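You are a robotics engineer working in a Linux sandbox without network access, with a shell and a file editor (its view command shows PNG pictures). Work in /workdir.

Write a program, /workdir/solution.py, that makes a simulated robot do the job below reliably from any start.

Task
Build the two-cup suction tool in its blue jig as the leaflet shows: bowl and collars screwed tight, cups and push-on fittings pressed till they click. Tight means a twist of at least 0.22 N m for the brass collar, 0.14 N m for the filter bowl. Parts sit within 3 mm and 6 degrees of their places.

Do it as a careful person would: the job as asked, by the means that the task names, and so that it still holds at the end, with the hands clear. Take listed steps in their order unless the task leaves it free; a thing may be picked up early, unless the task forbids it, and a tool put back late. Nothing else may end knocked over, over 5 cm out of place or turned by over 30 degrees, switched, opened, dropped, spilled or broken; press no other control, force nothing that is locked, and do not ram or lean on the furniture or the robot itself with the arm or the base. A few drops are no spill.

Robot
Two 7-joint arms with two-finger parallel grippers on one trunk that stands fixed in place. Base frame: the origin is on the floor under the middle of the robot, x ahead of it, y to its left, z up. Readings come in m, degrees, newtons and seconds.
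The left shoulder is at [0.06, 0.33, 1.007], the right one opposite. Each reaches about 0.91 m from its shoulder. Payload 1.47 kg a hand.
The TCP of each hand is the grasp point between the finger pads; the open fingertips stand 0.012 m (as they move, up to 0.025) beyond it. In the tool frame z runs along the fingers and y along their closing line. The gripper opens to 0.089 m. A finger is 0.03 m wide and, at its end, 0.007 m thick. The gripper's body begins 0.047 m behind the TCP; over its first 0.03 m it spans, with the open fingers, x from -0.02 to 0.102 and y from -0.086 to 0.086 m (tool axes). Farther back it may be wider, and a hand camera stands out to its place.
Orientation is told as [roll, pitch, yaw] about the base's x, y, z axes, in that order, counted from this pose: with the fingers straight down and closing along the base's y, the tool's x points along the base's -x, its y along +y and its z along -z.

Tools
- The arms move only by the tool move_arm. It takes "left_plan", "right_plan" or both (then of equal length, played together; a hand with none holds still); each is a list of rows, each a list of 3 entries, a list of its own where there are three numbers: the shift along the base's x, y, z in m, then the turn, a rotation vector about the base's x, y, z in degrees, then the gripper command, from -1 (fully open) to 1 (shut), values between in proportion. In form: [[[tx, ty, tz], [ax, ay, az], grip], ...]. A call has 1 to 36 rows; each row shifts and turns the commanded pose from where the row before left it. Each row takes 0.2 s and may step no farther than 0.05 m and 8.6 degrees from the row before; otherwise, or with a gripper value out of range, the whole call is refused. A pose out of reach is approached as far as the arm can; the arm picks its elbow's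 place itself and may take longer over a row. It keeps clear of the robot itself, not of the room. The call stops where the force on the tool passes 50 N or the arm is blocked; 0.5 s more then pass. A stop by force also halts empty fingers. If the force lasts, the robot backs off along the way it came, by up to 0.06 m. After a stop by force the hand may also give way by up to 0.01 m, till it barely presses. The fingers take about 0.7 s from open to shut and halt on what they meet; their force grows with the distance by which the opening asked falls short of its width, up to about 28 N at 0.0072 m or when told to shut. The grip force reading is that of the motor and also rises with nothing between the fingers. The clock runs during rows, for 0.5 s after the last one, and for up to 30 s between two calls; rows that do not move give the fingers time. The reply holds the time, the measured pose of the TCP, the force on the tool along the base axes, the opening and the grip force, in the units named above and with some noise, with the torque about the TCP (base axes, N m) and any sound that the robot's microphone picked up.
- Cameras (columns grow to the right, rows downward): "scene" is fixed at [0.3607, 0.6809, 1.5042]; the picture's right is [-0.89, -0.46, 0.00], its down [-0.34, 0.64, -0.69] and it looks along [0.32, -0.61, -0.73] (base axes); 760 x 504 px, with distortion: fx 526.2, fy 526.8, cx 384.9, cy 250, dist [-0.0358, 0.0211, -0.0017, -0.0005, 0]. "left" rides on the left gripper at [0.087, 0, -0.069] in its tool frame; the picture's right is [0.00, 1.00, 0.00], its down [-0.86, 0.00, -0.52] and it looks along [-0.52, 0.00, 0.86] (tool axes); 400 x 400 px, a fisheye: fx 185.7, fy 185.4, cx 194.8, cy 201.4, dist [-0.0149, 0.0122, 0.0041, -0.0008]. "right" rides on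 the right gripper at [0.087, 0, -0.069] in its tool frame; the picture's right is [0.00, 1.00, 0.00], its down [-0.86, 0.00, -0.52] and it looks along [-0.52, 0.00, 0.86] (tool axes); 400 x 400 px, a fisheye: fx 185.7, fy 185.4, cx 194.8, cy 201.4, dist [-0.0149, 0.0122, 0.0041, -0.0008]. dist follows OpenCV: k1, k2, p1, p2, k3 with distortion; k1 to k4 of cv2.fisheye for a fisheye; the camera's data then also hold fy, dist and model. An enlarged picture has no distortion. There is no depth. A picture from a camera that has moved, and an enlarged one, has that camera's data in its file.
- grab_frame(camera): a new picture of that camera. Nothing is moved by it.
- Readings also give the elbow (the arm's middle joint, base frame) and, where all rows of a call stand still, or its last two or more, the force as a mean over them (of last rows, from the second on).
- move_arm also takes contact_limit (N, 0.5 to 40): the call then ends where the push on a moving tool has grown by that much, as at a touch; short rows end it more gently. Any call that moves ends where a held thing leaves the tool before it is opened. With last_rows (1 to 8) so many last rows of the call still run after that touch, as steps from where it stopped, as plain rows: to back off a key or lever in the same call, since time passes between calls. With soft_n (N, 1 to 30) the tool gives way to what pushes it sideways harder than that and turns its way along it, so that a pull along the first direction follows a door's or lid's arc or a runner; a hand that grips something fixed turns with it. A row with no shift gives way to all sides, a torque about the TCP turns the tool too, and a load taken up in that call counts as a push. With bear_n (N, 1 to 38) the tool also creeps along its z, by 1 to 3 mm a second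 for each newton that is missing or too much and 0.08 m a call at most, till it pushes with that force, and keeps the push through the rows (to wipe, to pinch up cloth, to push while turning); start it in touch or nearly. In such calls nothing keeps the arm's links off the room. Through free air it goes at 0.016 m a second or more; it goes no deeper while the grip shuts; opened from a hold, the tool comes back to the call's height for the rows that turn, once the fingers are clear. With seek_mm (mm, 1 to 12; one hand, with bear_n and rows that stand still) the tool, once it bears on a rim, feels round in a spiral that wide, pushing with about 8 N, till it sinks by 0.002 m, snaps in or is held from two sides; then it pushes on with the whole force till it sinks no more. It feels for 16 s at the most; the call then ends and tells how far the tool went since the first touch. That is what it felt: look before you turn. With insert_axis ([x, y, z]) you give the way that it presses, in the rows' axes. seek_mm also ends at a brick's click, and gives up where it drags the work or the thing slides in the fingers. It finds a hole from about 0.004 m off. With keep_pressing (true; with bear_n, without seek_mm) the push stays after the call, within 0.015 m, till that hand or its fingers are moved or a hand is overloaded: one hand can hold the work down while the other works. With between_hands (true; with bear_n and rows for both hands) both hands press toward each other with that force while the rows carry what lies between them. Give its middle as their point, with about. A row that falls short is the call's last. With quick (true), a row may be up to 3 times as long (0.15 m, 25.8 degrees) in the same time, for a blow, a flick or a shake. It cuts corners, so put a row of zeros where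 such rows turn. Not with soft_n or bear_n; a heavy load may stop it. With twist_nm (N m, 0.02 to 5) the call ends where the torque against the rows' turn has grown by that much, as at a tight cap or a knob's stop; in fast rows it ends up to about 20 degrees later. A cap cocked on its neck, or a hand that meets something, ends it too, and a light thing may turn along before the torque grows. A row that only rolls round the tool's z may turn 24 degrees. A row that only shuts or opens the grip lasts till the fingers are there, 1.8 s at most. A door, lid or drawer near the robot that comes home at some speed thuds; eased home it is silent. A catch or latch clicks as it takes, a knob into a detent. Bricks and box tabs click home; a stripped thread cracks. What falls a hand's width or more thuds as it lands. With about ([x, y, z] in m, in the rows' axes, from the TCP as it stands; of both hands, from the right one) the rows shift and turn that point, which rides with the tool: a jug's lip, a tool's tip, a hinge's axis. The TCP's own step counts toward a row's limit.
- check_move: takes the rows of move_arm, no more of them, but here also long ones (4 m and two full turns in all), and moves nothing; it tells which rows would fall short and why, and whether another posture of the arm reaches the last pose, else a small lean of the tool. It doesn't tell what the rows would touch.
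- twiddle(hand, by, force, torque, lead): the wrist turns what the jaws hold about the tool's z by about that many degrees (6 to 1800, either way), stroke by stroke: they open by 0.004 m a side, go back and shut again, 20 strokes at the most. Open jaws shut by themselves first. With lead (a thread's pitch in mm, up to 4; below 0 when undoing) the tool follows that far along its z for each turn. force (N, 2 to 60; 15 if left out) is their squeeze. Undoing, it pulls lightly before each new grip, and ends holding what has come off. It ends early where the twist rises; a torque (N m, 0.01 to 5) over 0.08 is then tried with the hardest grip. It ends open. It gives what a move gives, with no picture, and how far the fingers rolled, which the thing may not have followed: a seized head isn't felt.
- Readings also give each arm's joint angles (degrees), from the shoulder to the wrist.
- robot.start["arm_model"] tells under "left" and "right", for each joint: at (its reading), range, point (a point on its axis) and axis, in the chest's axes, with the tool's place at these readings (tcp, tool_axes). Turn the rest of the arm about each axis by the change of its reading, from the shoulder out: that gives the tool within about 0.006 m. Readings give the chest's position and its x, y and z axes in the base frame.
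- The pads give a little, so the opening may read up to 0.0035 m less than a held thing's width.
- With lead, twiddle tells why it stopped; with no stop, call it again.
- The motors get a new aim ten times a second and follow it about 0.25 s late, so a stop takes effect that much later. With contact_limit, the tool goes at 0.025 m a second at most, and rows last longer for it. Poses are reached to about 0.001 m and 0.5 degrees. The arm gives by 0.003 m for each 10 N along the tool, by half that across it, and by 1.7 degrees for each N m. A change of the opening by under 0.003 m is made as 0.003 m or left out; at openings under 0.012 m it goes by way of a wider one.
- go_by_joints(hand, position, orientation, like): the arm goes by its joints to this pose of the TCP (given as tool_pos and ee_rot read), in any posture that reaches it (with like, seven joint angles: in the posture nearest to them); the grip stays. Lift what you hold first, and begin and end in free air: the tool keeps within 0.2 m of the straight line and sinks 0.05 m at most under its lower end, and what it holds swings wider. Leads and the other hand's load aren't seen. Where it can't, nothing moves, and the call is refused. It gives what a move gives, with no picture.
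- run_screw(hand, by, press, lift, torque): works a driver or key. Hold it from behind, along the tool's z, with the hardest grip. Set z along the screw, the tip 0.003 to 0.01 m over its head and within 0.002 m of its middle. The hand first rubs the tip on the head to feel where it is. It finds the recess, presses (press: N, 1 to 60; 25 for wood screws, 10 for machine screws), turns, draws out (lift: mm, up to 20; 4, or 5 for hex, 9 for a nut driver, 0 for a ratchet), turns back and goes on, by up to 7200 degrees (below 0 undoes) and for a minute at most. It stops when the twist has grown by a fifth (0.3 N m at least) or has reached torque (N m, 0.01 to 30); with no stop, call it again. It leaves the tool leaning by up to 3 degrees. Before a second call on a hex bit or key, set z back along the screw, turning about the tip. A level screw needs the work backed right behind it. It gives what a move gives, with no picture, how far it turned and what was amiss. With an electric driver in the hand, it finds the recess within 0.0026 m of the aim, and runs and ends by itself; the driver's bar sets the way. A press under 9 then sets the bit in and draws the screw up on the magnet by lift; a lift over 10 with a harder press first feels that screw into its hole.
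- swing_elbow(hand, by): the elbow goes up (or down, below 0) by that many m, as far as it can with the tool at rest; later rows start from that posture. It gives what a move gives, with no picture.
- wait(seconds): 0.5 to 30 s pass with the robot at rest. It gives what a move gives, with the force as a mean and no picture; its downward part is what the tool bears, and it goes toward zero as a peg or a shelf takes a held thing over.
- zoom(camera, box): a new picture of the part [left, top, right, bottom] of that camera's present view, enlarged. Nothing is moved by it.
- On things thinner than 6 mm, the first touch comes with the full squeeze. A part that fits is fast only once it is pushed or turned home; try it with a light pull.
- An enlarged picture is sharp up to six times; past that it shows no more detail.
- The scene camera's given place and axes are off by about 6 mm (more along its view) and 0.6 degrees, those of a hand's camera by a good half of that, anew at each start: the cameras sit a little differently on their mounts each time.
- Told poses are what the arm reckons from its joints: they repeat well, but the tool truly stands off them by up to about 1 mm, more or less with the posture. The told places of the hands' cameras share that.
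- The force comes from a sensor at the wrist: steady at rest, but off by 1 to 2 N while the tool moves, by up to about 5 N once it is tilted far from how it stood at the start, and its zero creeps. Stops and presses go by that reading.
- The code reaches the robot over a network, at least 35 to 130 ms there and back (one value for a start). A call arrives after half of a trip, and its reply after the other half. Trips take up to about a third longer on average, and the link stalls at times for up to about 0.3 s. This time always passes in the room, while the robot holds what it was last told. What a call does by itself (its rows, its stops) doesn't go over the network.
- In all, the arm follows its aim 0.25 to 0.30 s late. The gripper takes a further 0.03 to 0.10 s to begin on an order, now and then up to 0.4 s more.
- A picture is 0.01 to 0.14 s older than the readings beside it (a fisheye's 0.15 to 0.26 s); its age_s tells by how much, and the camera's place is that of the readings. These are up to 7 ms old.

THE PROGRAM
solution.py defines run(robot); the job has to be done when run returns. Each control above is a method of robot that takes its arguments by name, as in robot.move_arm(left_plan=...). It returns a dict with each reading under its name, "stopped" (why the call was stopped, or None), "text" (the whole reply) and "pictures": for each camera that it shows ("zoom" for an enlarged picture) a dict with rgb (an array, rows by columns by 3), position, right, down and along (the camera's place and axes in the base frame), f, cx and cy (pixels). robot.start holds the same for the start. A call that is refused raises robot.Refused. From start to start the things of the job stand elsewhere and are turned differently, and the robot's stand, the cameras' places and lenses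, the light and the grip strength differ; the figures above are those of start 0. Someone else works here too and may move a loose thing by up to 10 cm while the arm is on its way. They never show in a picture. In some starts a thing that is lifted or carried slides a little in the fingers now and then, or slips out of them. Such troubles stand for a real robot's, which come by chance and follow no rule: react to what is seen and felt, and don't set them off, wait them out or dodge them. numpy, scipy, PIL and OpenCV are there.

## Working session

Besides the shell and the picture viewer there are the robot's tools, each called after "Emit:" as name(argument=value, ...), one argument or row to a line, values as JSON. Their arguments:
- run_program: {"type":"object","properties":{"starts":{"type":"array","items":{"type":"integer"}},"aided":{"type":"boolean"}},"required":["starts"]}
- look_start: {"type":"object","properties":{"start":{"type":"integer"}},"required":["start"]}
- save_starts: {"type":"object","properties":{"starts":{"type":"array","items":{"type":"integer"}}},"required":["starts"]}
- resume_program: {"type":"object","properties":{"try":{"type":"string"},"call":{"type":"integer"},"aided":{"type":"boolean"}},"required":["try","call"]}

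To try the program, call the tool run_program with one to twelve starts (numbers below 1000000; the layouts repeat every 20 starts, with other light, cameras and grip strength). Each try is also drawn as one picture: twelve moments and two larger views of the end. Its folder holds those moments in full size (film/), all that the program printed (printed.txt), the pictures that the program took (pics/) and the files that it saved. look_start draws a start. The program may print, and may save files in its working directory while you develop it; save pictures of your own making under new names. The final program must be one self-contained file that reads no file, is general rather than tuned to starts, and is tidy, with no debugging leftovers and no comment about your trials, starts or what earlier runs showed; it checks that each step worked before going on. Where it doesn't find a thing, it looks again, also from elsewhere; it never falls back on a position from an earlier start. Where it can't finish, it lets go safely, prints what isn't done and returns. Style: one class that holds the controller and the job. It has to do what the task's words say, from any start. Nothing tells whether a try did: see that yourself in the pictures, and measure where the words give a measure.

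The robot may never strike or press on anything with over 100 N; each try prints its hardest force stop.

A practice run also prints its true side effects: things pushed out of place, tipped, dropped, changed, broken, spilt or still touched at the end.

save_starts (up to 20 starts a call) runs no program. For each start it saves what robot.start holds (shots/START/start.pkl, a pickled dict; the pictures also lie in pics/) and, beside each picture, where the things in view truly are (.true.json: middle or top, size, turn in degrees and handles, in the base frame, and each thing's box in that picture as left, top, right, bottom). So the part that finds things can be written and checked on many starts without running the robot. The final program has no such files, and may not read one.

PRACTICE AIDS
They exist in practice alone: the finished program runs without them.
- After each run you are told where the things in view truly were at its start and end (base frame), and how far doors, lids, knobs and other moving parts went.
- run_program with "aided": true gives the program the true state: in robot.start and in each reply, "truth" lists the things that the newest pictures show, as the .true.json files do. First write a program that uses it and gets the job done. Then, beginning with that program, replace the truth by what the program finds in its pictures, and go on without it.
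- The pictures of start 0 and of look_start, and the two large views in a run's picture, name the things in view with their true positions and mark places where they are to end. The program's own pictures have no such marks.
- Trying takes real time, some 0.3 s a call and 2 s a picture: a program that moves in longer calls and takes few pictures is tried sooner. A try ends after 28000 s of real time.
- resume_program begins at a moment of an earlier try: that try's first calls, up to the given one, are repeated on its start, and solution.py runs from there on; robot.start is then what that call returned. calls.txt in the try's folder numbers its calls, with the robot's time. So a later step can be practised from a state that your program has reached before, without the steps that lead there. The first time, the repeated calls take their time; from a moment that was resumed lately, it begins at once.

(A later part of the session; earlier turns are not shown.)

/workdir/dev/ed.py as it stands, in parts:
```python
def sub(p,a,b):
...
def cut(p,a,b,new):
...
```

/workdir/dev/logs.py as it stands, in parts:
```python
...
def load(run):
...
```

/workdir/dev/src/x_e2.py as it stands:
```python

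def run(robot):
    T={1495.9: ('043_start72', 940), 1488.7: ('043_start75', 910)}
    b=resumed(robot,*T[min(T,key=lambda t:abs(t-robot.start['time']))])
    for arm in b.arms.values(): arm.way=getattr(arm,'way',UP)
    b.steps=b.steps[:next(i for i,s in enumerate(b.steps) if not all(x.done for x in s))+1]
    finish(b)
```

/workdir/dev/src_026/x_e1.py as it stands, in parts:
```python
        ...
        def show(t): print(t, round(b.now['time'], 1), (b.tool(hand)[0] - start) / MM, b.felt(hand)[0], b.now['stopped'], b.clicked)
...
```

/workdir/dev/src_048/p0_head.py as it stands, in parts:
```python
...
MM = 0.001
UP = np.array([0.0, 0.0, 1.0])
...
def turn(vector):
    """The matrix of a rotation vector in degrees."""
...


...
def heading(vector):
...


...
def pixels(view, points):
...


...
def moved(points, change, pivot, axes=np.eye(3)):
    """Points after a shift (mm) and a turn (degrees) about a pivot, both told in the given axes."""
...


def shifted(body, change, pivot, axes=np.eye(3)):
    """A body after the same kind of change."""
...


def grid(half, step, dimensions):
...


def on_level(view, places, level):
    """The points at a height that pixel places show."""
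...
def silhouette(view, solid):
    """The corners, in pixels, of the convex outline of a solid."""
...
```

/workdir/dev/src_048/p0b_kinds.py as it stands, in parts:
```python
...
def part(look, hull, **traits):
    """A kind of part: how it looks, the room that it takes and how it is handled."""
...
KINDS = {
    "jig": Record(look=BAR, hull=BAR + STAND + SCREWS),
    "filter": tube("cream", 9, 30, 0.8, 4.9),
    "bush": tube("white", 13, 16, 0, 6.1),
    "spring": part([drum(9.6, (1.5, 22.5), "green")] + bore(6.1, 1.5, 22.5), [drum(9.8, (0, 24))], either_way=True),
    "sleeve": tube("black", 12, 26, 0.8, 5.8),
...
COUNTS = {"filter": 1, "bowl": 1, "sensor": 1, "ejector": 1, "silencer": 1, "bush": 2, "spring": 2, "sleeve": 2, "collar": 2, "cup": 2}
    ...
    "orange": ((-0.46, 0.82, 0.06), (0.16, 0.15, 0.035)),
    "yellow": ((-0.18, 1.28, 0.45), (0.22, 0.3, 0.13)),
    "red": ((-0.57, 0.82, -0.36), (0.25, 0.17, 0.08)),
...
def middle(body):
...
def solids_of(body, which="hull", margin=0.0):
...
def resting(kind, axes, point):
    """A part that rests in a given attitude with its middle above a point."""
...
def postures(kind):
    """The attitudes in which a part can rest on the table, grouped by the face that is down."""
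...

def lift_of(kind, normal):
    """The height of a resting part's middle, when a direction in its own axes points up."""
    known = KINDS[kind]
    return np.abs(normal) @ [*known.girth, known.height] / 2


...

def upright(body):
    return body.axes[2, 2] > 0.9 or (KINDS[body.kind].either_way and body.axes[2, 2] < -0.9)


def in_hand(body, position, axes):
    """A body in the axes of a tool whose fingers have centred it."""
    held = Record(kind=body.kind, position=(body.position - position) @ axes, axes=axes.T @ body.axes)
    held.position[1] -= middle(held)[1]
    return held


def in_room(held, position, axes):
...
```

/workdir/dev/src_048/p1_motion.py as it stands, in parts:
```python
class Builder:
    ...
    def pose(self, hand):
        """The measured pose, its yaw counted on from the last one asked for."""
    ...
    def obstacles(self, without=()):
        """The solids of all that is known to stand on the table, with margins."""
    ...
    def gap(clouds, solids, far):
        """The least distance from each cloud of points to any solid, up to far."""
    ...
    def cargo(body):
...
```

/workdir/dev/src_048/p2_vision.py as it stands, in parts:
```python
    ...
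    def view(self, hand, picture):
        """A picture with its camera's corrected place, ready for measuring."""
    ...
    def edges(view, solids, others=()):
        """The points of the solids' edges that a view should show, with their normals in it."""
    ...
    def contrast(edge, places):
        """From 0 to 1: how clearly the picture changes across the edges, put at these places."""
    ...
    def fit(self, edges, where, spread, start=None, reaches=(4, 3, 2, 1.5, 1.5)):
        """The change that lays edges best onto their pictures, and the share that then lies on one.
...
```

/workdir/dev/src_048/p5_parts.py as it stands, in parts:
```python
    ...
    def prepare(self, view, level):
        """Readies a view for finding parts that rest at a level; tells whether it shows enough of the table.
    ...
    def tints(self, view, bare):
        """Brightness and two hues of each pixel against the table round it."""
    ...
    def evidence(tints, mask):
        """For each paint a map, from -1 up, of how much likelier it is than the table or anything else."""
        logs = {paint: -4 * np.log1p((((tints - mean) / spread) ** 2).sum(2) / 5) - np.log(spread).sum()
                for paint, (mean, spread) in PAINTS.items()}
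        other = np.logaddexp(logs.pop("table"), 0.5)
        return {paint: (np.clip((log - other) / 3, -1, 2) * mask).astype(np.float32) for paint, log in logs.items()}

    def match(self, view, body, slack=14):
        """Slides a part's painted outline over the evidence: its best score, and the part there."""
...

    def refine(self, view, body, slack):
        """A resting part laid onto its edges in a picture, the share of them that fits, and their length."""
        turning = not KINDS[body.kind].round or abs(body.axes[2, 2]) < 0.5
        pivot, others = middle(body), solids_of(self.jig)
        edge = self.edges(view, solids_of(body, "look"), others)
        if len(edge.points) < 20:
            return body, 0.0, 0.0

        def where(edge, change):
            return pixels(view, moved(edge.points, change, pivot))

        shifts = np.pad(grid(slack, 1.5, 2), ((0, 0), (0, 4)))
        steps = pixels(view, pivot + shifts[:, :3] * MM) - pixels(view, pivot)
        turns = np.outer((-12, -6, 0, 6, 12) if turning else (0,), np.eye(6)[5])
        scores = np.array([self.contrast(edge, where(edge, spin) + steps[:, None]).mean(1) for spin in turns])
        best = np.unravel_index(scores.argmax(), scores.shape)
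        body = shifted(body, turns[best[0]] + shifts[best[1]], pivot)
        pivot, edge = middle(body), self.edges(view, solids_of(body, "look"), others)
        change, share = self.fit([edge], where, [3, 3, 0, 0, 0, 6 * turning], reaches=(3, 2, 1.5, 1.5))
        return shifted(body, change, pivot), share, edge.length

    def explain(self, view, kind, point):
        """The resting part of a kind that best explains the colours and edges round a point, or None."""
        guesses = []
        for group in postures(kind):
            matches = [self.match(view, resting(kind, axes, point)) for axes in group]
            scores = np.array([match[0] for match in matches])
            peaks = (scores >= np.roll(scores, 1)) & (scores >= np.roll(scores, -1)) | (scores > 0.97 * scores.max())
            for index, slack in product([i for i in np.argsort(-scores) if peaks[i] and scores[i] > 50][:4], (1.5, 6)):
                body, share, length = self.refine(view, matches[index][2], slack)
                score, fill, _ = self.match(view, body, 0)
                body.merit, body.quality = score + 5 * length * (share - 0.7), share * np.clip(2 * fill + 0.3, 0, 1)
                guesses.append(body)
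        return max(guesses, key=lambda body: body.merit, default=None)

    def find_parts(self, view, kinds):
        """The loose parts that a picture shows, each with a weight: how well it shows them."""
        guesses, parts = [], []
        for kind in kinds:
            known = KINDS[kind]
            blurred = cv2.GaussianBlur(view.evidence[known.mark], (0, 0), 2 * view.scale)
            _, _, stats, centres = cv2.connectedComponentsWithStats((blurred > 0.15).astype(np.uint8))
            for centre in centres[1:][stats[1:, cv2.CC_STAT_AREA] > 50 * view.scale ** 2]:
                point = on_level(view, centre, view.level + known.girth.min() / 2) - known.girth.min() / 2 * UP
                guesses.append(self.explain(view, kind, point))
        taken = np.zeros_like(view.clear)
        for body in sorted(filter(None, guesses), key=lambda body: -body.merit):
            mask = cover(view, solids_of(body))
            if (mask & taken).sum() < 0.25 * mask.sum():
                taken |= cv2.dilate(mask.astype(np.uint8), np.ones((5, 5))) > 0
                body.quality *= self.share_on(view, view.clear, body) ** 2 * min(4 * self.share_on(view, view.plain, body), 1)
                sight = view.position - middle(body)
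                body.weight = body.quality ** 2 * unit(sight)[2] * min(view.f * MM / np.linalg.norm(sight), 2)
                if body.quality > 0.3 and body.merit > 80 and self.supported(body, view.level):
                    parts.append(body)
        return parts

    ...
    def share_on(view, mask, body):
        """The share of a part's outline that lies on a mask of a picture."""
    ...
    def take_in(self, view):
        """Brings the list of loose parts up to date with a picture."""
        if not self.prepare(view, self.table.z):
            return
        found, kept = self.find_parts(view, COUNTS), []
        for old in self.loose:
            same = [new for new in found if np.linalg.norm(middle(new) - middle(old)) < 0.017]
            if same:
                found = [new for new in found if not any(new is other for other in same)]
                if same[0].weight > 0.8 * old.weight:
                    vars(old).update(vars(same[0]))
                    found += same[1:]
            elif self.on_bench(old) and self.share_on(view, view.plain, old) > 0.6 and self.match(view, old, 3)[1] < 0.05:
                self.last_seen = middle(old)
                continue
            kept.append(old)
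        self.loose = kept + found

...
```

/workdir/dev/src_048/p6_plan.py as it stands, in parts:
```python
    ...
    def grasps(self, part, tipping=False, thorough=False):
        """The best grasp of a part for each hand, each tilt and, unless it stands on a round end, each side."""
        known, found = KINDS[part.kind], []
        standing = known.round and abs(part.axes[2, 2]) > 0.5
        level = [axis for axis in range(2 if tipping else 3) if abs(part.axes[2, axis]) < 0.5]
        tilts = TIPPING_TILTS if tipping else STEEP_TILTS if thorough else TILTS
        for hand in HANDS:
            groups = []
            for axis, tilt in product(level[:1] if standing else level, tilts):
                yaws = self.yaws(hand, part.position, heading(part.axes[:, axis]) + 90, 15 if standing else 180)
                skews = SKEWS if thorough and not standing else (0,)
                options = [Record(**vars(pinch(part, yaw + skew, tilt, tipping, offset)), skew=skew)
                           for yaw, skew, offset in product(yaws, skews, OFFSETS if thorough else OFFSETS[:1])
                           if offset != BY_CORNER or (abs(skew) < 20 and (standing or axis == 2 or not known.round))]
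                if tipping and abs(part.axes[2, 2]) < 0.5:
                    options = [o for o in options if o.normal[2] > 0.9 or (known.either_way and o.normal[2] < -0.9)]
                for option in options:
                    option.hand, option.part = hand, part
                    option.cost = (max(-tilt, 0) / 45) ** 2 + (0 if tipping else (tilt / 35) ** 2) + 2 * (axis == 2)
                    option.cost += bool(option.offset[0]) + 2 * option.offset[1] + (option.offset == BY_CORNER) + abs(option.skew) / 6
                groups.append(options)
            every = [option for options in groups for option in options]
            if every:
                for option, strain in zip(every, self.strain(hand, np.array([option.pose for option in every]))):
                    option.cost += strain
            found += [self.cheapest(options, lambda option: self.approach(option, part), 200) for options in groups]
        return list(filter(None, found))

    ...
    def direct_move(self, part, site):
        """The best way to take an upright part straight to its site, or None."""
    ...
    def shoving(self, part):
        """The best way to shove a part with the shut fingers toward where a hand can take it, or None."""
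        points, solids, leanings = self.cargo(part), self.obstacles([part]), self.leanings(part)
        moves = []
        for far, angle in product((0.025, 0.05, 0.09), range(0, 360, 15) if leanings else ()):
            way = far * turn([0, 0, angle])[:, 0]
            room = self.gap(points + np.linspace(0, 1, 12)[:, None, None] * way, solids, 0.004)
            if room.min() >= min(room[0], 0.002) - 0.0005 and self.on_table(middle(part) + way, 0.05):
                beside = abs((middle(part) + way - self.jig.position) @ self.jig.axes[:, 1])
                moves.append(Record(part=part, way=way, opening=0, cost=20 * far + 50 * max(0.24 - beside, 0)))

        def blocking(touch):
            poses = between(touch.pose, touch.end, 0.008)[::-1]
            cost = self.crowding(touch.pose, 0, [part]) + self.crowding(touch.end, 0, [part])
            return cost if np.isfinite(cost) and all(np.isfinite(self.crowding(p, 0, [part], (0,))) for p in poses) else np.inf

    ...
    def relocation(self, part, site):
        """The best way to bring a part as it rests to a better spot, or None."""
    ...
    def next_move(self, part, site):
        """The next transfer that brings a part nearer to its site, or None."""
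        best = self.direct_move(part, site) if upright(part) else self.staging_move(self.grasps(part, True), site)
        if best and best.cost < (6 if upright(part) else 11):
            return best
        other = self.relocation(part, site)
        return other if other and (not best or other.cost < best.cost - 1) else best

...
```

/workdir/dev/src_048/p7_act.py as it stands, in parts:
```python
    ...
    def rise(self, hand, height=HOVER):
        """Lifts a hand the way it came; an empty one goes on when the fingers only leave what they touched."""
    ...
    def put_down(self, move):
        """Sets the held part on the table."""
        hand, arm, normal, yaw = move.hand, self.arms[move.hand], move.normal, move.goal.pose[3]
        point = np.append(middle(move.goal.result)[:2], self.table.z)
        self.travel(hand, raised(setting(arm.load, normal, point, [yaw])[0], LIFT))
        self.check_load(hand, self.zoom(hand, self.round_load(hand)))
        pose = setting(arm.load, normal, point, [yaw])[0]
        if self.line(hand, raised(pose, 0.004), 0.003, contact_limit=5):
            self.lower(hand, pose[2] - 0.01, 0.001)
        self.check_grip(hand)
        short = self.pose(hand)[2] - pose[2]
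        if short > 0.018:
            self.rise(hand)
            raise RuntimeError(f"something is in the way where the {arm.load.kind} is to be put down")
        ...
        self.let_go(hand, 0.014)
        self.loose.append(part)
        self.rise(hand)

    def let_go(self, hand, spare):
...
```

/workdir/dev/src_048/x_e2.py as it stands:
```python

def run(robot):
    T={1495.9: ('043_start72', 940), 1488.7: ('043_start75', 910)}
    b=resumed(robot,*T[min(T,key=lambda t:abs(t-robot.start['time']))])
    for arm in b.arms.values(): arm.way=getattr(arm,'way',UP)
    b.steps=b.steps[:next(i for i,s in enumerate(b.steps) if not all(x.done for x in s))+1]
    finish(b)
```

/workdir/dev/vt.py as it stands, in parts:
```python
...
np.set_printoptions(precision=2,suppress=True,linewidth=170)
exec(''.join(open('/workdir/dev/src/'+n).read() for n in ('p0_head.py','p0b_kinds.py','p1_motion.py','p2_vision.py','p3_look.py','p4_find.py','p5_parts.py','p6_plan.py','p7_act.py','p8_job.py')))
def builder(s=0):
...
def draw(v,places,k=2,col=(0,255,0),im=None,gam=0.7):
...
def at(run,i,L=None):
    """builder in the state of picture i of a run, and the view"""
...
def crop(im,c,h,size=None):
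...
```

```bash
cd /workdir/dev; python3 - <<'EOF'
from ed import *
sub('p0b_kinds.py','"yellow": ((-0.18, 1.28, 0.45), (0.22, 0.3, 0.13)),','"yellow": ((-0.35, 1.15, 0.4), (0.3, 0.3, 0.12)),')
sub('p5_parts.py','''        other = np.logaddexp(logs.pop("table"), 0.5)
''','''        other = np.logaddexp(logs.pop("table"), 0.5)
        logs["steel"] = np.maximum(logs["steel"], logs["white"])
''')
sub('p5_parts.py','''        """For each paint a map, from -1 up, of how much likelier it is than the table or anything else."""''',
'''        """For each paint a map, from -1 up, of how much likelier it is than anything else; steel may glare."""''')
sub('p5_parts.py','''            for centre in centres[1:][stats[1:, cv2.CC_STAT_AREA] > 50 * view.scale ** 2]:
                point = on_level(view, centre, view.level + known.girth.min() / 2) - known.girth.min() / 2 * UP
                guesses.append(self.explain(view, kind, point))
''','''            radius = known.girth.min() / 2
            points = [on_level(view, centre, view.level + radius)
                      for centre in centres[1:][stats[1:, cv2.CC_STAT_AREA] > 50 * view.scale ** 2]]
            points += [middle(old) for old in self.loose if old.kind == kind and self.share_on(view, view.plain, old) > 0.6
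                       and all(np.linalg.norm(middle(old) - point) > 0.02 for point in points)]
            guesses += [self.explain(view, kind, np.append(point[:2], view.level)) for point in points]
''')
EOF
export OMP_NUM_THREADS=1; python3 t47.py 048_start85 "vacuum sensor" sensor 646 759 | cut -c1-220; python3 t59.py 048_start85 "vacuum sensor" sensor 145 151 157 165 | grep -v "1.0 -[3-9]\|bush 0.0"
```

```text
145 look_at [0.597, 0.128, 0.758] 180 []
148 look_at [0.597, 0.128, 0.758] 180 []
151 look_at [0.597, 0.128, 0.758] 180 []
156 round_jig [0.597, 0.128, 0.758] 180 []
157 round_jig [0.597, 0.128, 0.758] 180 []
158 round_jig [0.597, 0.128, 0.758] 180 []
159 round_jig [0.597, 0.128, 0.758] 180 []
160 round_jig [0.597, 0.128, 0.758] 180 [(0.74, [-0.5, -1.9, 0.0], -1.0, 0.61, 520)]
165 look_at [0.597, 0.128, 0.758] 180 []
167 look_at [0.597, 0.128, 0.758] 180 []
169 look_at [0.597, 0.128, 0.758] 180 [(0.74, [0.2, -0.6, 0.0], -1.0, 0.88, 822)]
145 scale 0.94 blobs [(755, [-87.0, 122.0, -6.0])]
    sensor -1.0 526 1.04 [ 2.4 -0.7  0. ] share 0.94 211 score 519 1.02 merit 771
    bush 1.0 461 0.87 [  2.2  -0.7 -10. ] share 0.83 162 score 464 0.87 merit 568
   tints [[-0.09, 0.3, 0.38], [0.03, 0.08, 0.27], [0.0, 0.01, 0.04]]
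151 scale 0.91 blobs []
    sensor -1.0 503 0.8 [ 2.7 -2.6  0. ] share 0.65 320 score 432 0.68 merit 356
    bush 1.0 506 0.88 [  5.4  -4.1 -10. ] share 0.79 213 score 468 0.79 merit 565
   tints [[-0.31, -0.01, 0.42], [0.07, 0.09, 0.41], [0.01, 0.02, 0.08]]
157 scale 1.24 blobs [(32, [3.0, 10.0, -6.0]), (20, [-4.0, -8.0, -6.0])]
    sensor -1.0 474 0.69 [ 2.1 -0.5  0. ] share 0.66 272 score 467 0.67 merit 411
    bush 1.0 406 0.68 [ -2.6  -5.5 -10. ] share 0.63 194 score 424 0.71 merit 353
   tints [[-0.48, 0.04, 0.66], [0.03, 0.1, 0.69], [-0.0, 0.02, 0.18]]
165 scale 0.79 blobs [(181, [-37.0, -332.0, -6.0]), (534, [-89.0, 120.0, -6.0])]
    sensor -1.0 328 0.44 [ 1.7 -1.   0. ] share 0.75 307 score 325 0.44 merit 409
    bush 1.0 334 0.51 [  4.8   3.2 -10. ] share 0.84 213 score 333 0.5 merit 480
   tints [[-0.45, 0.02, 0.46], [0.03, 0.09, 0.36], [-0.0, 0.01, 0.07]]
```

```bash
cd /workdir/dev; cat > t63.py <<'EOF'
from vt import *
import glob,os
def px(b,v,body,paint):
    S=sorted(solids_of(body,'look'),key=lambda s:-np.linalg.norm(s.centre-v.position)); lab=np.zeros(v.plain.shape,np.uint8)
    for s in S:
        if s.paint in('hole','inner'): continue
        cv2.fillConvexPoly(lab,np.round(16*silhouette(v,s)).astype(np.int32),1+(s.paint==paint),shift=4)
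    m=cv2.erode((lab==2).astype(np.uint8),np.ones((5,5)))>0
    return b.tints(v,v.plain)[m&v.plain]
L=load('048_start85')
for i in (151,156,157,158,159,160,165,167,169):
    b,v=at('048_start85',i,L); b.prepare(v,0.74)
    body=b.refine(v,resting('sensor',turn([180,0,0]),np.array([0.598,0.127,0.74])),3)[0]
    p=px(b,v,body,'yellow'); print(i,len(p),np.percentile(p,(15,50,85),axis=0).T.round(2).tolist() if len(p) else '')
R=[o for k in '01' for o in pickle.load(open('/tmp/f0_'+k,'rb'))]; cur=None; n=0
for o in R:
    P=[p for p in o['P'] if p[0]=='sensor' and p[3]>0.7]
    if not P or o['run']==cur: continue
    cur=o['run']; b,v=at(cur,o['i']); b.prepare(v,0.74); p=P[0]
    q=px(b,v,Record(kind='sensor',position=p[1]-p[2][:,2]*0.018,axes=p[2]),'yellow'); print(cur,p[2][2,2].round(),len(q),np.percentile(q,(15,50,85),axis=0).T.round(2).tolist())
EOF
OMP_NUM_THREADS=1 python3 t63.py | sed 's/0000000[0-9]*//g; s/9999999[0-9]*//g' | cut -c1-200
```

```text
151 0 
156 316 [[-0.71, -0.59, -0.41], [0.67, 0.76, 0.83], [0.19, 0.22, 0.24]]
157 51 [[-0.45, -0.41, -0.35], [0.52, 0.73, 0.85], [0.12, 0.2, 0.25]]
158 263 [[-0.85, -0.77, -0.7], [0.71, 0.9, 1.01], [0.2, 0.28, 0.33]]
159 122 [[-0.84, -0.77, -0.64], [0.79, 0.86, 0.97], [0.23, 0.26, 0.29]]
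160 185 [[-0.78, -0.71, -0.64], [0.83, 0.95, 1.05], [0.25, 0.3, 0.34]]
165 0 
167 1 [[-0.59, -0.59, -0.59], [0.5, 0.5, 0.5], [0.11, 0.11, 0.11]]
169 27 [[-0.51, -0.47, -0.43], [0.81, 0.89, 0.92], [0.22, 0.25, 0.26]]
043_start71 0.0 271 [[-0.32, -0.23, -0.07], [1.13, 1.41, 1.55], [0.37, 0.5, 0.57]]
043_start74 0.0 316 [[-0.31, -0.12, -0.04], [1.04, 1.24, 1.43], [0.4, 0.48, 0.52]]
043_start76 0.0 391 [[-0.25, -0.18, -0.05], [1.13, 1.34, 1.51], [0.38, 0.47, 0.55]]
043_start78 0.0 225 [[-0.56, -0.25, 0.11], [0.94, 1.34, 1.54], [0.29, 0.45, 0.54]]
043_start80 0.0 207 [[-0.63, -0.3, -0.02], [1.11, 1.24, 1.38], [0.35, 0.41, 0.47]]
043_start84 0.0 510 [[-0.36, -0.25, -0.16], [1.28, 1.42, 1.55], [0.45, 0.51, 0.57]]
048_start81 0.0 332 [[-0.46, -0.16, 0.01], [1.1, 1.29, 1.49], [0.35, 0.44, 0.53]]
048_start85 0.0 431 [[-0.28, -0.1, 0.1], [0.78, 1.08, 1.27], [0.25, 0.36, 0.44]]
048_start88 0.0 198 [[-0.36, -0.21, -0.12], [1.35, 1.47, 1.6], [0.46, 0.52, 0.59]]
048_start90 0.0 116 [[-0.29, -0.13, -0.0], [1.17, 1.42, 1.57], [0.39, 0.5, 0.57]]
048_start95 0.0 317 [[-0.34, -0.05, 0.01], [1.14, 1.26, 1.47], [0.37, 0.42, 0.51]]
043_start72 0.0 320 [[-0.28, -0.18, 0.01], [0.96, 1.3, 1.48], [0.31, 0.46, 0.54]]
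043_start75 0.0 309 [[-0.33, -0.14, 0.02], [1.01, 1.22, 1.37], [0.31, 0.41, 0.48]]
043_start77 0.0 183 [[-0.45, -0.16, 0.02], [1.11, 1.3, 1.53], [0.36, 0.45, 0.55]]
043_start79 0.0 190 [[-0.23, -0.17, -0.1], [1.46, 1.54, 1.69], [0.53, 0.57, 0.64]]
043_start82 0.0 246 [[-0.26, -0.15, 0.01], [1.15, 1.45, 1.62], [0.39, 0.52, 0.61]]
043_start87 0.0 287 [[-0.48, -0.28, -0.14], [1.26, 1.4, 1.61], [0.43, 0.49, 0.6]]
048_start83 0.0 131 [[-0.31, -0.25, -0.18], [1.39, 1.5, 1.73], [0.52, 0.56, 0.68]]
048_start86 0.0 229 [[-0.34, -0.26, -0.12], [1.31, 1.57, 1.78], [0.45, 0.57, 0.68]]
048_start89 0.0 450 [[-0.34, -0.21, -0.03], [1.05, 1.34, 1.51], [0.35, 0.48, 0.55]]
048_start92 0.0 344 [[-0.27, -0.16, 0.03], [1.01, 1.35, 1.52], [0.31, 0.47, 0.54]]
048_start97 0.0 185 [[-0.46, -0.16, 0.03], [1.16, 1.3, 1.43], [0.37, 0.44, 0.5]]
```

```bash
cd /workdir/dev; python3 - <<'EOF'
from ed import *
sub('p0b_kinds.py','''    "yellow": ((-0.35, 1.15, 0.4), (0.3, 0.3, 0.12)),
''','''    "yellow": ((-0.18, 1.28, 0.45), (0.22, 0.3, 0.13)),
    "ochre": ((-0.65, 0.88, 0.26), (0.18, 0.15, 0.05)),
''')
sub('p5_parts.py','''        logs["steel"] = np.maximum(logs["steel"], logs["white"])
''','''        logs.update(steel=np.maximum(logs["steel"], logs["white"]), yellow=np.maximum(logs["yellow"], logs.pop("ochre")))
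''')
sub('p5_parts.py','''        """For each paint a map, from -1 up, of how much likelier it is than anything else; steel may glare."""''',
'''        """For each paint a map, from -1 up, of how much likelier it is than the table or anything else.

        Steel in a glare looks white, and yellow in the shade looks ochre.
        """''')
EOF
export OMP_NUM_THREADS=1; python3 t47.py 048_start85 "vacuum sensor" sensor 646 759 | cut -c1-220; python3 t59.py 048_start85 "vacuum sensor" sensor 145 151 157 165 | grep -v "1.0 -[3-9]\|bush 0.0"
```

```text
145 look_at [0.597, 0.128, 0.758] 180 []
148 look_at [0.597, 0.128, 0.758] 180 []
151 look_at [0.597, 0.128, 0.758] 180 []
156 round_jig [0.597, 0.128, 0.758] 180 []
157 round_jig [0.597, 0.128, 0.758] 180 [(0.74, [0.3, -0.5, 0.0], -1.0, 0.62, 398)]
158 round_jig [0.597, 0.128, 0.758] 180 [(0.74, [1.3, -1.1, 0.0], -1.0, 0.71, 592)]
159 round_jig [0.597, 0.128, 0.758] 180 [(0.74, [1.5, 0.2, 0.0], -1.0, 0.63, 573)]
160 round_jig [0.597, 0.128, 0.758] 180 [(0.74, [-0.5, -1.8, 0.0], -1.0, 0.92, 776)]
165 look_at [0.597, 0.128, 0.758] 180 []
167 look_at [0.597, 0.128, 0.758] 180 [(0.74, [-38.8, -354.9, -6.0], 0.0, 0.38, 123)]
169 look_at [0.597, 0.128, 0.758] 180 [(0.74, [0.2, -0.6, 0.0], -1.0, 0.91, 954)]
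145 scale 0.94 blobs [(877, [-87.0, 121.0, -6.0])]
    sensor -1.0 526 1.04 [ 2.4 -0.7  0. ] share 0.94 211 score 519 1.02 merit 771
    bush 1.0 461 0.87 [  2.2  -0.7 -10. ] share 0.83 162 score 464 0.87 merit 568
   tints [[-0.09, 0.3, 0.38], [0.03, 0.08, 0.27], [0.0, 0.01, 0.04]]
151 scale 0.91 blobs []
    sensor -1.0 501 0.8 [ 2.7 -2.6  0. ] share 0.65 320 score 430 0.68 merit 354
    bush 1.0 506 0.88 [  5.4  -4.1 -10. ] share 0.79 213 score 468 0.79 merit 565
   tints [[-0.31, -0.01, 0.42], [0.07, 0.09, 0.41], [0.01, 0.02, 0.08]]
157 scale 1.24 blobs [(77, [4.0, 10.0, -6.0]), (67, [-4.0, -8.0, -6.0])]
    sensor -1.0 504 0.73 [ 2.1 -0.5  0. ] share 0.66 272 score 500 0.71 merit 443
    bush 1.0 406 0.68 [ -2.6  -5.5 -10. ] share 0.63 194 score 424 0.71 merit 353
   tints [[-0.48, 0.04, 0.66], [0.03, 0.1, 0.69], [-0.0, 0.02, 0.18]]
165 scale 0.79 blobs [(351, [-37.0, -331.0, -6.0]), (627, [-89.0, 118.0, -6.0])]
    sensor -1.0 319 0.43 [ 1.7 -1.   0. ] share 0.75 307 score 316 0.43 merit 399
    bush 1.0 334 0.51 [  4.8   3.2 -10. ] share 0.84 213 score 333 0.5 merit 480
   tints [[-0.45, 0.02, 0.46], [0.03, 0.09, 0.36], [-0.0, 0.01, 0.07]]
```

```bash
cd /workdir/dev; python3 - <<'EOF'
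from ed import *
sub('p0b_kinds.py','''def lift_of(kind, normal):''','''def leanings_of(kind):
    """The attitudes in which a flat, round part can lean on something, grouped by their slope."""
    known = KINDS[kind]
    slopes = (25, 45, 65, 115, 135, 155)[:3 if known.either_way else 6] if known.girth.min() > 2 * known.height else ()
    return [[turn([0, 0, yaw]) @ turn([slope, 0, 0]) for yaw in range(0, 360, 20)] for slope in slopes]


def leans(body):
    return 0.2 < abs(body.axes[2, 2]) < 0.97


def lift_of(kind, normal):''')
cut('p5_parts.py','''    def refine(self''','''    def find_parts''','''    def refine(self, view, body, slack):
        """A resting part laid onto its edges in a picture, the share of them that fits, and their length."""
        turning = not KINDS[body.kind].round or abs(body.axes[2, 2]) < 0.97
        pivot, others = middle(body), solids_of(self.jig)
        edge = self.edges(view, solids_of(body, "look"), others)
        if len(edge.points) < 20:
            return body, 0.0, 0.0

        def where(edge, change):
            return pixels(view, moved(edge.points, change, pivot))

        shifts = np.pad(grid(slack, 1.5, 2), ((0, 0), (0, 4)))
        steps = pixels(view, pivot + shifts[:, :3] * MM) - pixels(view, pivot)
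        turns = np.outer((-12, -6, 0, 6, 12) if turning else (0,), np.eye(6)[5])
        scores = np.array([self.contrast(edge, where(edge, spin) + steps[:, None]).mean(1) for spin in turns])
        best = np.unravel_index(scores.argmax(), scores.shape)
        body = shifted(body, turns[best[0]] + shifts[best[1]], pivot)
        pivot, edge = middle(body), self.edges(view, solids_of(body, "look"), others)
        axes = turn([0, 0, heading(body.axes[:, 0])])

        def where(edge, change):
            return pixels(view, moved(edge.points, change, pivot, axes))

        change, share = self.fit([edge], where, [3, 3, 0, 6 * leans(body), 0, 6 * turning], reaches=(3, 2, 1.5, 1.5))
        return shifted(body, change, pivot, axes), share, edge.length

    def explain(self, view, kind, point, groups):
        """The resting part of a kind that best explains the colours and edges round a point, or None."""
        guesses = []
        for group in groups:
            matches = [self.match(view, resting(kind, axes, point)) for axes in group]
            scores = np.array([match[0] for match in matches])
            peaks = (scores >= np.roll(scores, 1)) & (scores >= np.roll(scores, -1)) | (scores > 0.97 * scores.max())
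            for index, slack in product([i for i in np.argsort(-scores) if peaks[i] and scores[i] > 50][:4], (1.5, 6)):
                body, share, length = self.refine(view, matches[index][2], slack)
                score, fill, _ = self.match(view, body, 0)
                body.merit, body.quality = score + 5 * length * (share - 0.7), share * np.clip(2 * fill + 0.3, 0, 1)
                body.share=share
                guesses.append(body)
        return max(guesses, key=lambda body: body.merit, default=None)

''')
sub('p5_parts.py','self.explain(view, kind, np.append(point[:2], view.level))','self.explain(view, kind, np.append(point[:2], view.level), postures(kind))')
EOF
cat > t64.py <<'EOF'
from vt import *
run,name,kind=sys.argv[1:4]; L=load(run); ims=[]
for i in map(int,sys.argv[4:]):
    b,v=at(run,i,L); T=min([t for t in v.log['truth'] if name in t['name'] and t['centre'][2]<0.8],key=lambda t:t['centre'][1]); c=np.array(T['centre'])
    if not b.prepare(v,0.74): print(i,'noprep'); continue
    out=[i,v.log['tag'],T['tilt']]
    for G in (postures(kind),leanings_of(kind)):
        t0=time.time(); p=b.explain(v,kind,np.append(c[:2],0.74),G)
        if p: out+=['|',((middle(p)-c)/MM).round(1),int(np.degrees(np.arccos(np.clip(p.axes[2,2],-1,1)))),'q',round(p.quality,2),'sh',round(p.share,2),int(p.merit),round(time.time()-t0,1)]
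    print(*out)
    if p: ims.append(crop(draw(v,pixels(v,b.edges(v,solids_of(p,'look'),solids_of(b.jig)).points)),2*pixels(v,c),110,300))
show(ims,4)
EOF
OMP_NUM_THREADS=1 python3 t64.py 048_start97 "bellows cup" cup 110 111 112 113 115 116 181 206
```

```text
110 look_at 150 | [  2.1  -0.2 -11. ] 0 q 0.6 sh 0.6 629 0.2 | [ 3.9 -0.3 -0.7] 16 q 0.77 sh 0.77 1302 0.8
111 look_again 150 | [  3.5  -1.3 -11. ] 0 q 0.43 sh 0.43 914 0.4 | [ 0.9 -0.5 -0.7] 154 q 0.64 sh 0.64 1771 1.9
112 look_again 150 | [  2.2  -0.7 -11. ] 180 q 0.33 sh 0.33 102 0.4 | [ 1.4 -0.6 -0.7] 151 q 0.67 sh 0.67 1310 1.5
113 look_again 150 | [  4.   -1.3 -11. ] 0 q 0.42 sh 0.42 768 0.3 | [ 1.7 -1.1 -0.7] 153 q 0.75 sh 0.75 1821 1.6
115 look_at 133 | [  5.1   0.  -15. ] 0 q 0.34 sh 0.66 139 0.2 | [ 6.  -0.5  0.6] 44 q 0.4 sh 0.8 686 0.8
116 look_again 133 | [  3.8  -1.5 -15. ] 180 q 0.26 sh 0.39 -469 0.4 | [ 1.1 -0.4  0.6] 137 q 0.33 sh 0.54 -49 1.8
181 look_at 133 | [  5.   -2.4 -15. ] 0 q 0.24 sh 0.54 -437 0.2 | [ 2.1 -0.4  0.6] 133 q 0.39 sh 0.84 649 0.8
206 look_at 133 | [  4.6  -2.3 -15. ] 0 q 0.26 sh 0.56 -351 0.2 | [ 1.7 -0.3  0.6] 133 q 0.39 sh 0.84 644 0.8
```

View /workdir/dev/m.png

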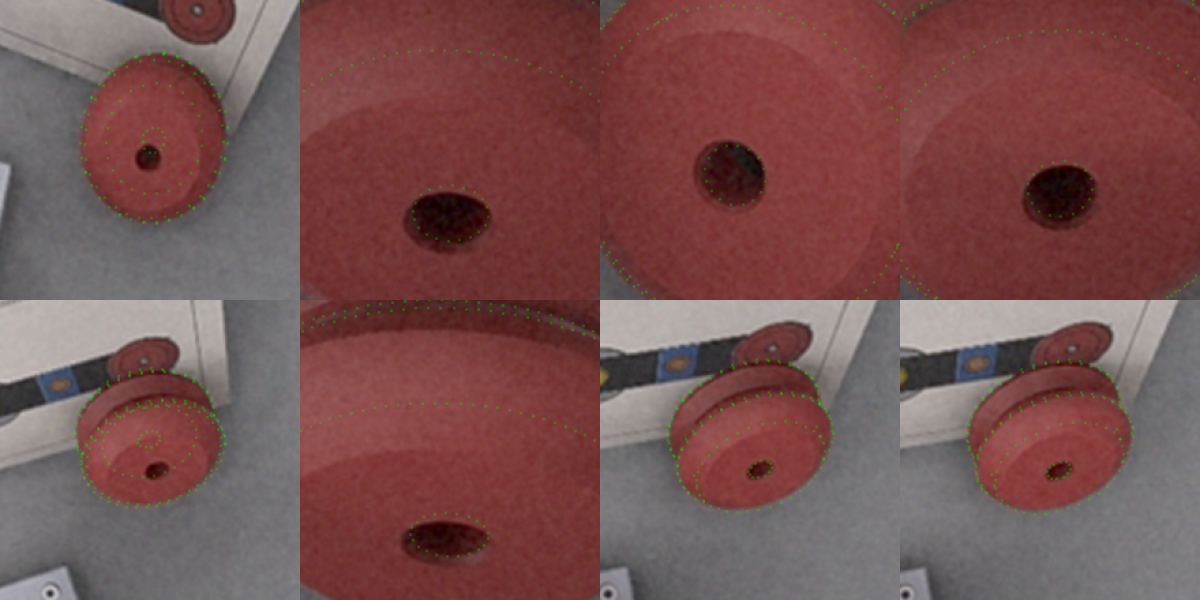

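```bash
cd /workdir/dev; grep -n "\[2, 2\]" src/p*.py | cut -c1-190; grep -n "top_of\|lift_of" src/p*.py | cut -c1-150
```

```text
src/p0b_kinds.py:152:    return 0.2 < abs(body.axes[2, 2]) < 0.97
src/p0b_kinds.py:166:    return body.axes[2, 2] > 0.9 or (KINDS[body.kind].either_way and body.axes[2, 2] < -0.9)
src/p0b_kinds.py:218:    standing = block.round and abs(body.axes[2, 2]) > 0.5
src/p1_motion.py:51:        return np.array([*position, yaw, np.degrees(np.arctan2(axes[2, 0], -axes[2, 2]))])
src/p5_parts.py:78:        turning = not KINDS[body.kind].round or abs(body.axes[2, 2]) < 0.97
src/p6_plan.py:57:        standing = known.round and abs(part.axes[2, 2]) > 0.5
src/p6_plan.py:68:                if tipping and abs(part.axes[2, 2]) < 0.5:
src/p6_plan.py:134:            later = 5 if abs(part.axes[2, 2]) < 0.5 else 15
src/p6_plan.py:158:            plain = KINDS[result.kind].round and abs(result.axes[2, 2]) > 0.5
src/p7_act.py:71:        if KINDS[part.kind].round and abs(part.axes[2, 2]) > 0.5:
src/p0_head.py:96:def top_of(solid):
src/p0b_kinds.py:130:    position = point + lift_of(kind, axes[2]) * UP - axes[:, 2] * KINDS[kind].height / 2
src/p0b_kinds.py:155:def lift_of(kind, normal):
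src/p0b_kinds.py:185:    poses[:, :3] = points + lift_of(held.kind, normal) * UP - attitude(poses) @ middle(held)
src/p5_parts.py:18:        view.level, view.clear = level, ~cover(view, [s for s in fixed if top_of(s) > level + 0.003] + near)
src/p6_plan.py:171:        top, found = np.append(middle(part)[:2], top_of(solids_of(part)[0])), {}
src/p7_act.py:79:        return middle(part)[2] - lift_of(part.kind, part.axes[2]) < self.table.z + 0.005
```

```bash
cd /workdir/dev; python3 - <<'EOF'
from ed import *
sub('p0b_kinds.py','''def leanings_of(kind):''','''def slopes(kind):''')
sub('p0b_kinds.py','''    slopes = (25, 45, 65, 115, 135, 155)[:3 if known.either_way else 6] if known.girth.min() > 2 * known.height else ()
    return [[turn([0, 0, yaw]) @ turn([slope, 0, 0]) for yaw in range(0, 360, 20)] for slope in slopes]


def leans(body):
    return 0.2 < abs(body.axes[2, 2]) < 0.97
''','''    angles = (25, 45, 65, 115, 135, 155)[:3 if known.either_way else 6] if known.girth.min() > 2 * known.height else ()
    return [[turn([0, 0, yaw]) @ turn([angle, 0, 0]) for yaw in range(0, 360, 20)] for angle in angles]
''')
sub('p0b_kinds.py','''def upright(body):
    return body.axes[2, 2] > 0.9 or (KINDS[body.kind].either_way and body.axes[2, 2] < -0.9)
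''','''def upright(body):
    return body.axes[2, 2] > 0.97 or (KINDS[body.kind].either_way and body.axes[2, 2] < -0.97)


def on_round_end(body):
    return KINDS[body.kind].round and abs(body.axes[2, 2]) > 0.97


def leans(body):
    return 0.25 < abs(body.axes[2, 2]) <= 0.97
''')
sub('p0b_kinds.py','standing = block.round and abs(body.axes[2, 2]) > 0.5','standing = on_round_end(body)')
sub('p5_parts.py','turning = not KINDS[body.kind].round or abs(body.axes[2, 2]) < 0.97','turning = not on_round_end(body)')
sub('p6_plan.py','''        known, found = KINDS[part.kind], []
        standing = known.round and abs(part.axes[2, 2]) > 0.5
''','''        known, standing, found = KINDS[part.kind], on_round_end(part), []
''')
sub('p6_plan.py','''            plain = KINDS[result.kind].round and abs(result.axes[2, 2]) > 0.5
            key = (option.index, *np.round(result.axes[2]), 0 if plain else round(option.pose[3]))''','''            key = (option.index, *np.round(result.axes[2]), 0 if on_round_end(result) else round(option.pose[3]))''')
sub('p7_act.py','if KINDS[part.kind].round and abs(part.axes[2, 2]) > 0.5:','if on_round_end(part):')
sub('p6_plan.py','''        best = self.direct_move(part, site) if upright(part)''','''        if leans(part):
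            return self.relocation(part, site)
        best = self.direct_move(part, site) if upright(part)''')
sub('p7_act.py','''        self.loose.append(part)
        self.rise(hand)
''','''        self.loose, self.last_seen = self.loose + ([] if leans(part) else [part]), middle(part)
        self.rise(hand)
''')
sub('p7_act.py','''        """Sets the held part on the table."""''','''        """Sets the held part on the table; one that was leaning falls over and has to be found anew."""''')
sub('p6_plan.py','if room.min() >= min(room[0], 0.002) - 0.0005 and self.on_table','if room.min() >= min(room[0], 0.002) - 0.0005 and room[-1] > 0.001 and self.on_table')
cut('p5_parts.py','''    def refine(self''','''    def find_parts''','''    def refine(self, view, body, slack):
        """A resting part laid onto its edges in a picture, the share of them that fits, and their length."""
        turning, others = not on_round_end(body), solids_of(self.jig)
        pivot, axes = middle(body), turn([0, 0, heading(body.axes[:, 0]) * leans(body)])
        edge = self.edges(view, solids_of(body, "look"), others)
        if len(edge.points) < 20:
            return body, 0.0, 0.0

        def where(edge, change):
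            return pixels(view, moved(edge.points, change, pivot, axes))

        shifts = np.pad(grid(slack, 1.5, 2), ((0, 0), (0, 4)))
        steps = pixels(view, pivot + shifts[:, :3] * MM) - pixels(view, pivot)
        turns = np.outer((-12, -6, 0, 6, 12) if turning else (0,), np.eye(6)[5])
        scores = np.array([self.contrast(edge, where(edge, spin) + steps[:, None]).mean(1) for spin in turns])
        best = np.unravel_index(scores.argmax(), scores.shape)
        body = shifted(body, turns[best[0]] + shifts[best[1]], pivot)
        pivot, axes, edge = middle(body), turn(turns[best[0], 3:]) @ axes, self.edges(view, solids_of(body, "look"), others)
        change, share = self.fit([edge], where, [3, 3, 0, 6 * leans(body), 0, 6 * turning], reaches=(3, 2, 1.5, 1.5))
        return shifted(body, change, pivot, axes), share, edge.length

    def guesses(self, view, kind, point, groups):
        """Parts of a kind, in the likeliest attitudes of each group, laid onto the colours and edges round a point."""
        for group in groups:
            matches = [self.match(view, resting(kind, axes, point)) for axes in group]
            scores = np.array([match[0] for match in matches])
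            peaks = (scores >= np.roll(scores, 1)) & (scores >= np.roll(scores, -1)) | (scores > 0.97 * scores.max())
            for index, slack in product([i for i in np.argsort(-scores) if peaks[i] and scores[i] > 50][:4], (1.5, 6)):
                body, body.share, length = self.refine(view, matches[index][2], slack)
                score, fill, _ = self.match(view, body, 0)
                body.merit, body.quality = score + 5 * length * (body.share - 0.7), body.share * np.clip(2 * fill + 0.3, 0, 1)
                yield body

    def explain(self, view, kind, point):
        """The part of a kind that best explains a picture round a point, or None; it leans only beside a prop."""
        guesses = list(self.guesses(view, kind, point, postures(kind)))
        props = self.obstacles([part for part in self.loose if np.linalg.norm(middle(part) - point) < 0.03])
        if all(body.share < 0.65 for body in guesses) and self.gap(point[None, None], props, 0.05)[0] < 0.04:
            guesses += [body for body in self.guesses(view, kind, point, slopes(kind))
                        if body.share > 0.6 and leans(body) and self.gap(self.cargo(body)[None], props, 0.01)[0] < 0.003]
        return max(guesses, key=lambda body: body.merit, default=None)

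''')
sub('p5_parts.py','self.explain(view, kind, np.append(point[:2], view.level), postures(kind))','self.explain(view, kind, np.append(point[:2], view.level))')
EOF
cat > t64.py <<'EOF'
from vt import *
run,name,kind=sys.argv[1:4]; L=load(run); ims=[]
for i in map(int,sys.argv[4:]):
    b,v=at(run,i,L); T=min([t for t in v.log['truth'] if name in t['name'] and t['centre'][2]<0.8],key=lambda t:t['centre'][1]); c=np.array(T['centre'])
    b.note=lambda *a:None; b.loose=[p for p in b.loose if np.linalg.norm(middle(p)-c)>0.08]
    t0=time.time(); b.take_in(v); out=[i,v.log['tag'],T['tilt'],round(time.time()-t0,1)]
    for p in b.loose:
        if np.linalg.norm(middle(p)-c)<0.08:
            out+=['|',p.kind,((middle(p)-c)/MM).round(1),int(np.degrees(np.arccos(np.clip(p.axes[2,2],-1,1)))),'q',round(p.quality,2),int(p.merit),round(b.gap(b.cargo(p)[None],b.obstacles([p]),0.02)[0]/MM,1)]
            if p.kind==kind:
                t0=time.time(); m=b.next_move(p,b.steps[-1][1]); out+=[m and (m.hand,m.pose,m.way if hasattr(m,'way') else (m.offset,m.skew),round(m.cost,1)),round(time.time()-t0)]
    print(*out,flush=True)
EOF
OMP_NUM_THREADS=1 python3 t64.py 048_start97 "bellows cup" cup 110 111 112 113 115 116 181 206
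```

```text
110 look_at 150 0.4 | cup [  2.7   0.  -11. ] 180 q 0.7 1000 -10.9 ('right', array([  0.74,  -0.18,   0.78, 180.  ,  20.  ]), ((-0.007, 0.55), 0), np.float64(20.1)) 8
111 look_again 150 2.8 | cup [ 1.  -0.5 -0.7] 154 q 0.64 1784 -10.8 ('right', array([  0.73,  -0.18,   0.79, 175.12,  30.  ]), ((-0.007, 1), 0), np.float64(31.5)) 7 | bowl [ 22.4 -41.7  -5.5] 89 q 0.38 942 -10.8
112 look_again 150 2.1 | cup [ 2.4  0.1 -0.7] 156 q 0.6 1074 -10.9 ('right', array([  0.74,  -0.18,   0.77, 361.11,  -5.  ]), ((-0.007, 0.55), 30), np.float64(24.8)) 8
113 look_again 150 2.6 | cup [ 1.6 -1.  -0.7] 153 q 0.77 1889 -10.6 ('right', array([  0.74,  -0.18,   0.78, 356.54, -20.  ]), ((-0.007, 0.55), 0), np.float64(20.0)) 7
115 look_at 133 0.8 | cup [ 1.7 -0.3  0.6] 133 q 0.3 622 -11.0 ('right', array([  0.75,  -0.13,   0.81, 240.  ,  40.  ]), array([-0.  , -0.09,  0.  ]), np.float64(6.1)) 14
116 look_again 133 2.0
181 look_at 133 0.7
206 look_at 133 0.7
```

```bash
cd /workdir/dev; python3 - <<'EOF'
from ed import *
sub('p5_parts.py','''        found, kept = self.find_parts(view, COUNTS), []
        for old in self.loose:
''','''        finished = [sites[0].kind for sites in self.steps if all(site.done for site in sites)]
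        found, kept = self.find_parts(view, [kind for kind in COUNTS if kind not in finished]), []
        for old in [part for part in self.loose if part.kind not in finished]:
''')
EOF
export OMP_NUM_THREADS=1; time (python3 t61.py /tmp/f1_ 0 2 & python3 t61.py /tmp/f1_ 1 2; wait); python3 t62.py /tmp/f0_ /tmp/f1_ | cut -c1-250; python3 mkres.py 048_start97:844 048_start85:199 048_start83:1096; sh mk.sh x_e2.py
```

```text
350 good 1076 bad 41 time 0.85 {'cup': 145, 'sleeve': 149, 'sensor': 72, 'spring': 149, 'bush': 142, 'collar': 143, 'filter': 62, 'silencer': 83, 'ejector': 74, 'bowl': 57}
350 good 1083 bad 40 time 0.92 {'cup': 146, 'sleeve': 149, 'sensor': 75, 'spring': 149, 'bush': 142, 'collar': 142, 'filter': 62, 'silencer': 83, 'ejector': 74, 'bowl': 61}
('043_start71', 32) lost [] won ['bowl'] [] -> [('sleeve', 'bowl', 29, 89, 91, 0.32, 0.17)]
('043_start78', 11) lost [] won ['bowl'] [('bowl', 'bowl', 5, 0, 91, 0.64, 0.27)] -> []
('048_start81', 33) lost [] won ['bowl'] [('bowl', 'bowl', 12, 89, 91, 0.46, 0.38)] -> []
('048_start85', 51) lost [] won ['sensor'] [] -> []
('048_start85', 77) lost [] won ['sensor'] [] -> []
('043_start72', 11) lost [] won ['sensor'] [] -> []
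('043_start77', 25) lost [] won ['bowl'] [] -> []
('048_start83', 66) lost ['collar'] won [] [] -> [('sensor', 'sensor', 13, 0, 0, 0.59, 0.6)]
('048_start97', 112) lost [] won ['cup'] [('cup', 'cup', 11, 180, 150, 0.4, 0.3)] -> []
{1470.3: ('048_start97', 844), 355.7: ('048_start85', 199), 1987.4: ('048_start83', 1096)}
2238 ../solution.py
real	2m54.788s
user	5m29.967s
sys	0m1.452s
```

Emit:
resume_program(
  try="runs/048_start97",
  call=844,
  aided=true,
)

```text
start 97: the program ran to its end; ended at 1751 s after 187 calls; force stops 0; side effects: none; picture: runs/050_start97/film.png
truly, at the start (base frame, m): guide bush middle [0.599, 0.224, 0.748], turned 53.0 degrees; stem spring middle [0.592, -0.02, 0.752], turned -82.0 degrees; stem sleeve middle [0.525, 0.11, 0.753], turned 159.0 degrees; guide bush middle [0.662, -0.269, 0.748], turned -97.0 degrees; stem spring middle [0.488, -0.212, 0.752], turned 97.0 degrees; stem sleeve middle [0.536, -0.111, 0.753], turned 159.0 degrees; filter element middle [0.573, 0.167, 0.755], turned 69.0 degrees; brass collar middle [0.787, 0.28, 0.746], turned 168.0 degrees; bellows cup middle [0.79, 0.45, 0.752], turned 43.0 degrees; brass collar middle [0.509, -0.334, 0.746], turned 26.0 degrees; bellows cup middle [0.701, -0.179, 0.752], turned 172.0 degrees; filter bowl middle [0.511, 0.217, 0.757], turned -85.0 degrees; vacuum sensor middle [0.544, -0.265, 0.752], turned 56.0 degrees; vacuum ejector middle [0.552, -0.167, 0.753], turned -16.0 degrees; bronze silencer middle [0.774, -0.32, 0.749], turned 56.0 degrees; tool bar middle [0.68, 0.04, 0.825], turned -90.0 degrees
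truly, at the end (base frame, m): guide bush middle [0.681, 0.165, 0.814], turned 58.0 degrees; stem spring middle [0.681, 0.166, 0.834], turned -83.0 degrees; stem sleeve middle [0.681, 0.165, 0.859], turned 163.0 degrees; guide bush middle [0.68, -0.085, 0.814], turned -105.0 degrees; stem spring middle [0.68, -0.085, 0.834], turned 167.0 degrees; stem sleeve middle [0.68, -0.085, 0.859], turned 160.0 degrees; filter element middle [0.68, 0.1, 0.83], turned 16.0 degrees; brass collar middle [0.68, 0.165, 0.878], turned 157.0 degrees; bellows cup middle [0.68, 0.165, 0.897], turned 42.0 degrees; brass collar middle [0.68, -0.085, 0.878], turned 11.0 degrees; bellows cup middle [0.68, -0.085, 0.897], turned -45.0 degrees; filter bowl middle [0.68, 0.1, 0.83], turned 83.0 degrees; vacuum sensor middle [0.68, 0.04, 0.824], turned -140.0 degrees; vacuum ejector middle [0.68, -0.02, 0.824], turned -90.0 degrees; bronze silencer middle [0.68, -0.02, 0.846], turned -58.0 degrees
The suction tool is built.
```

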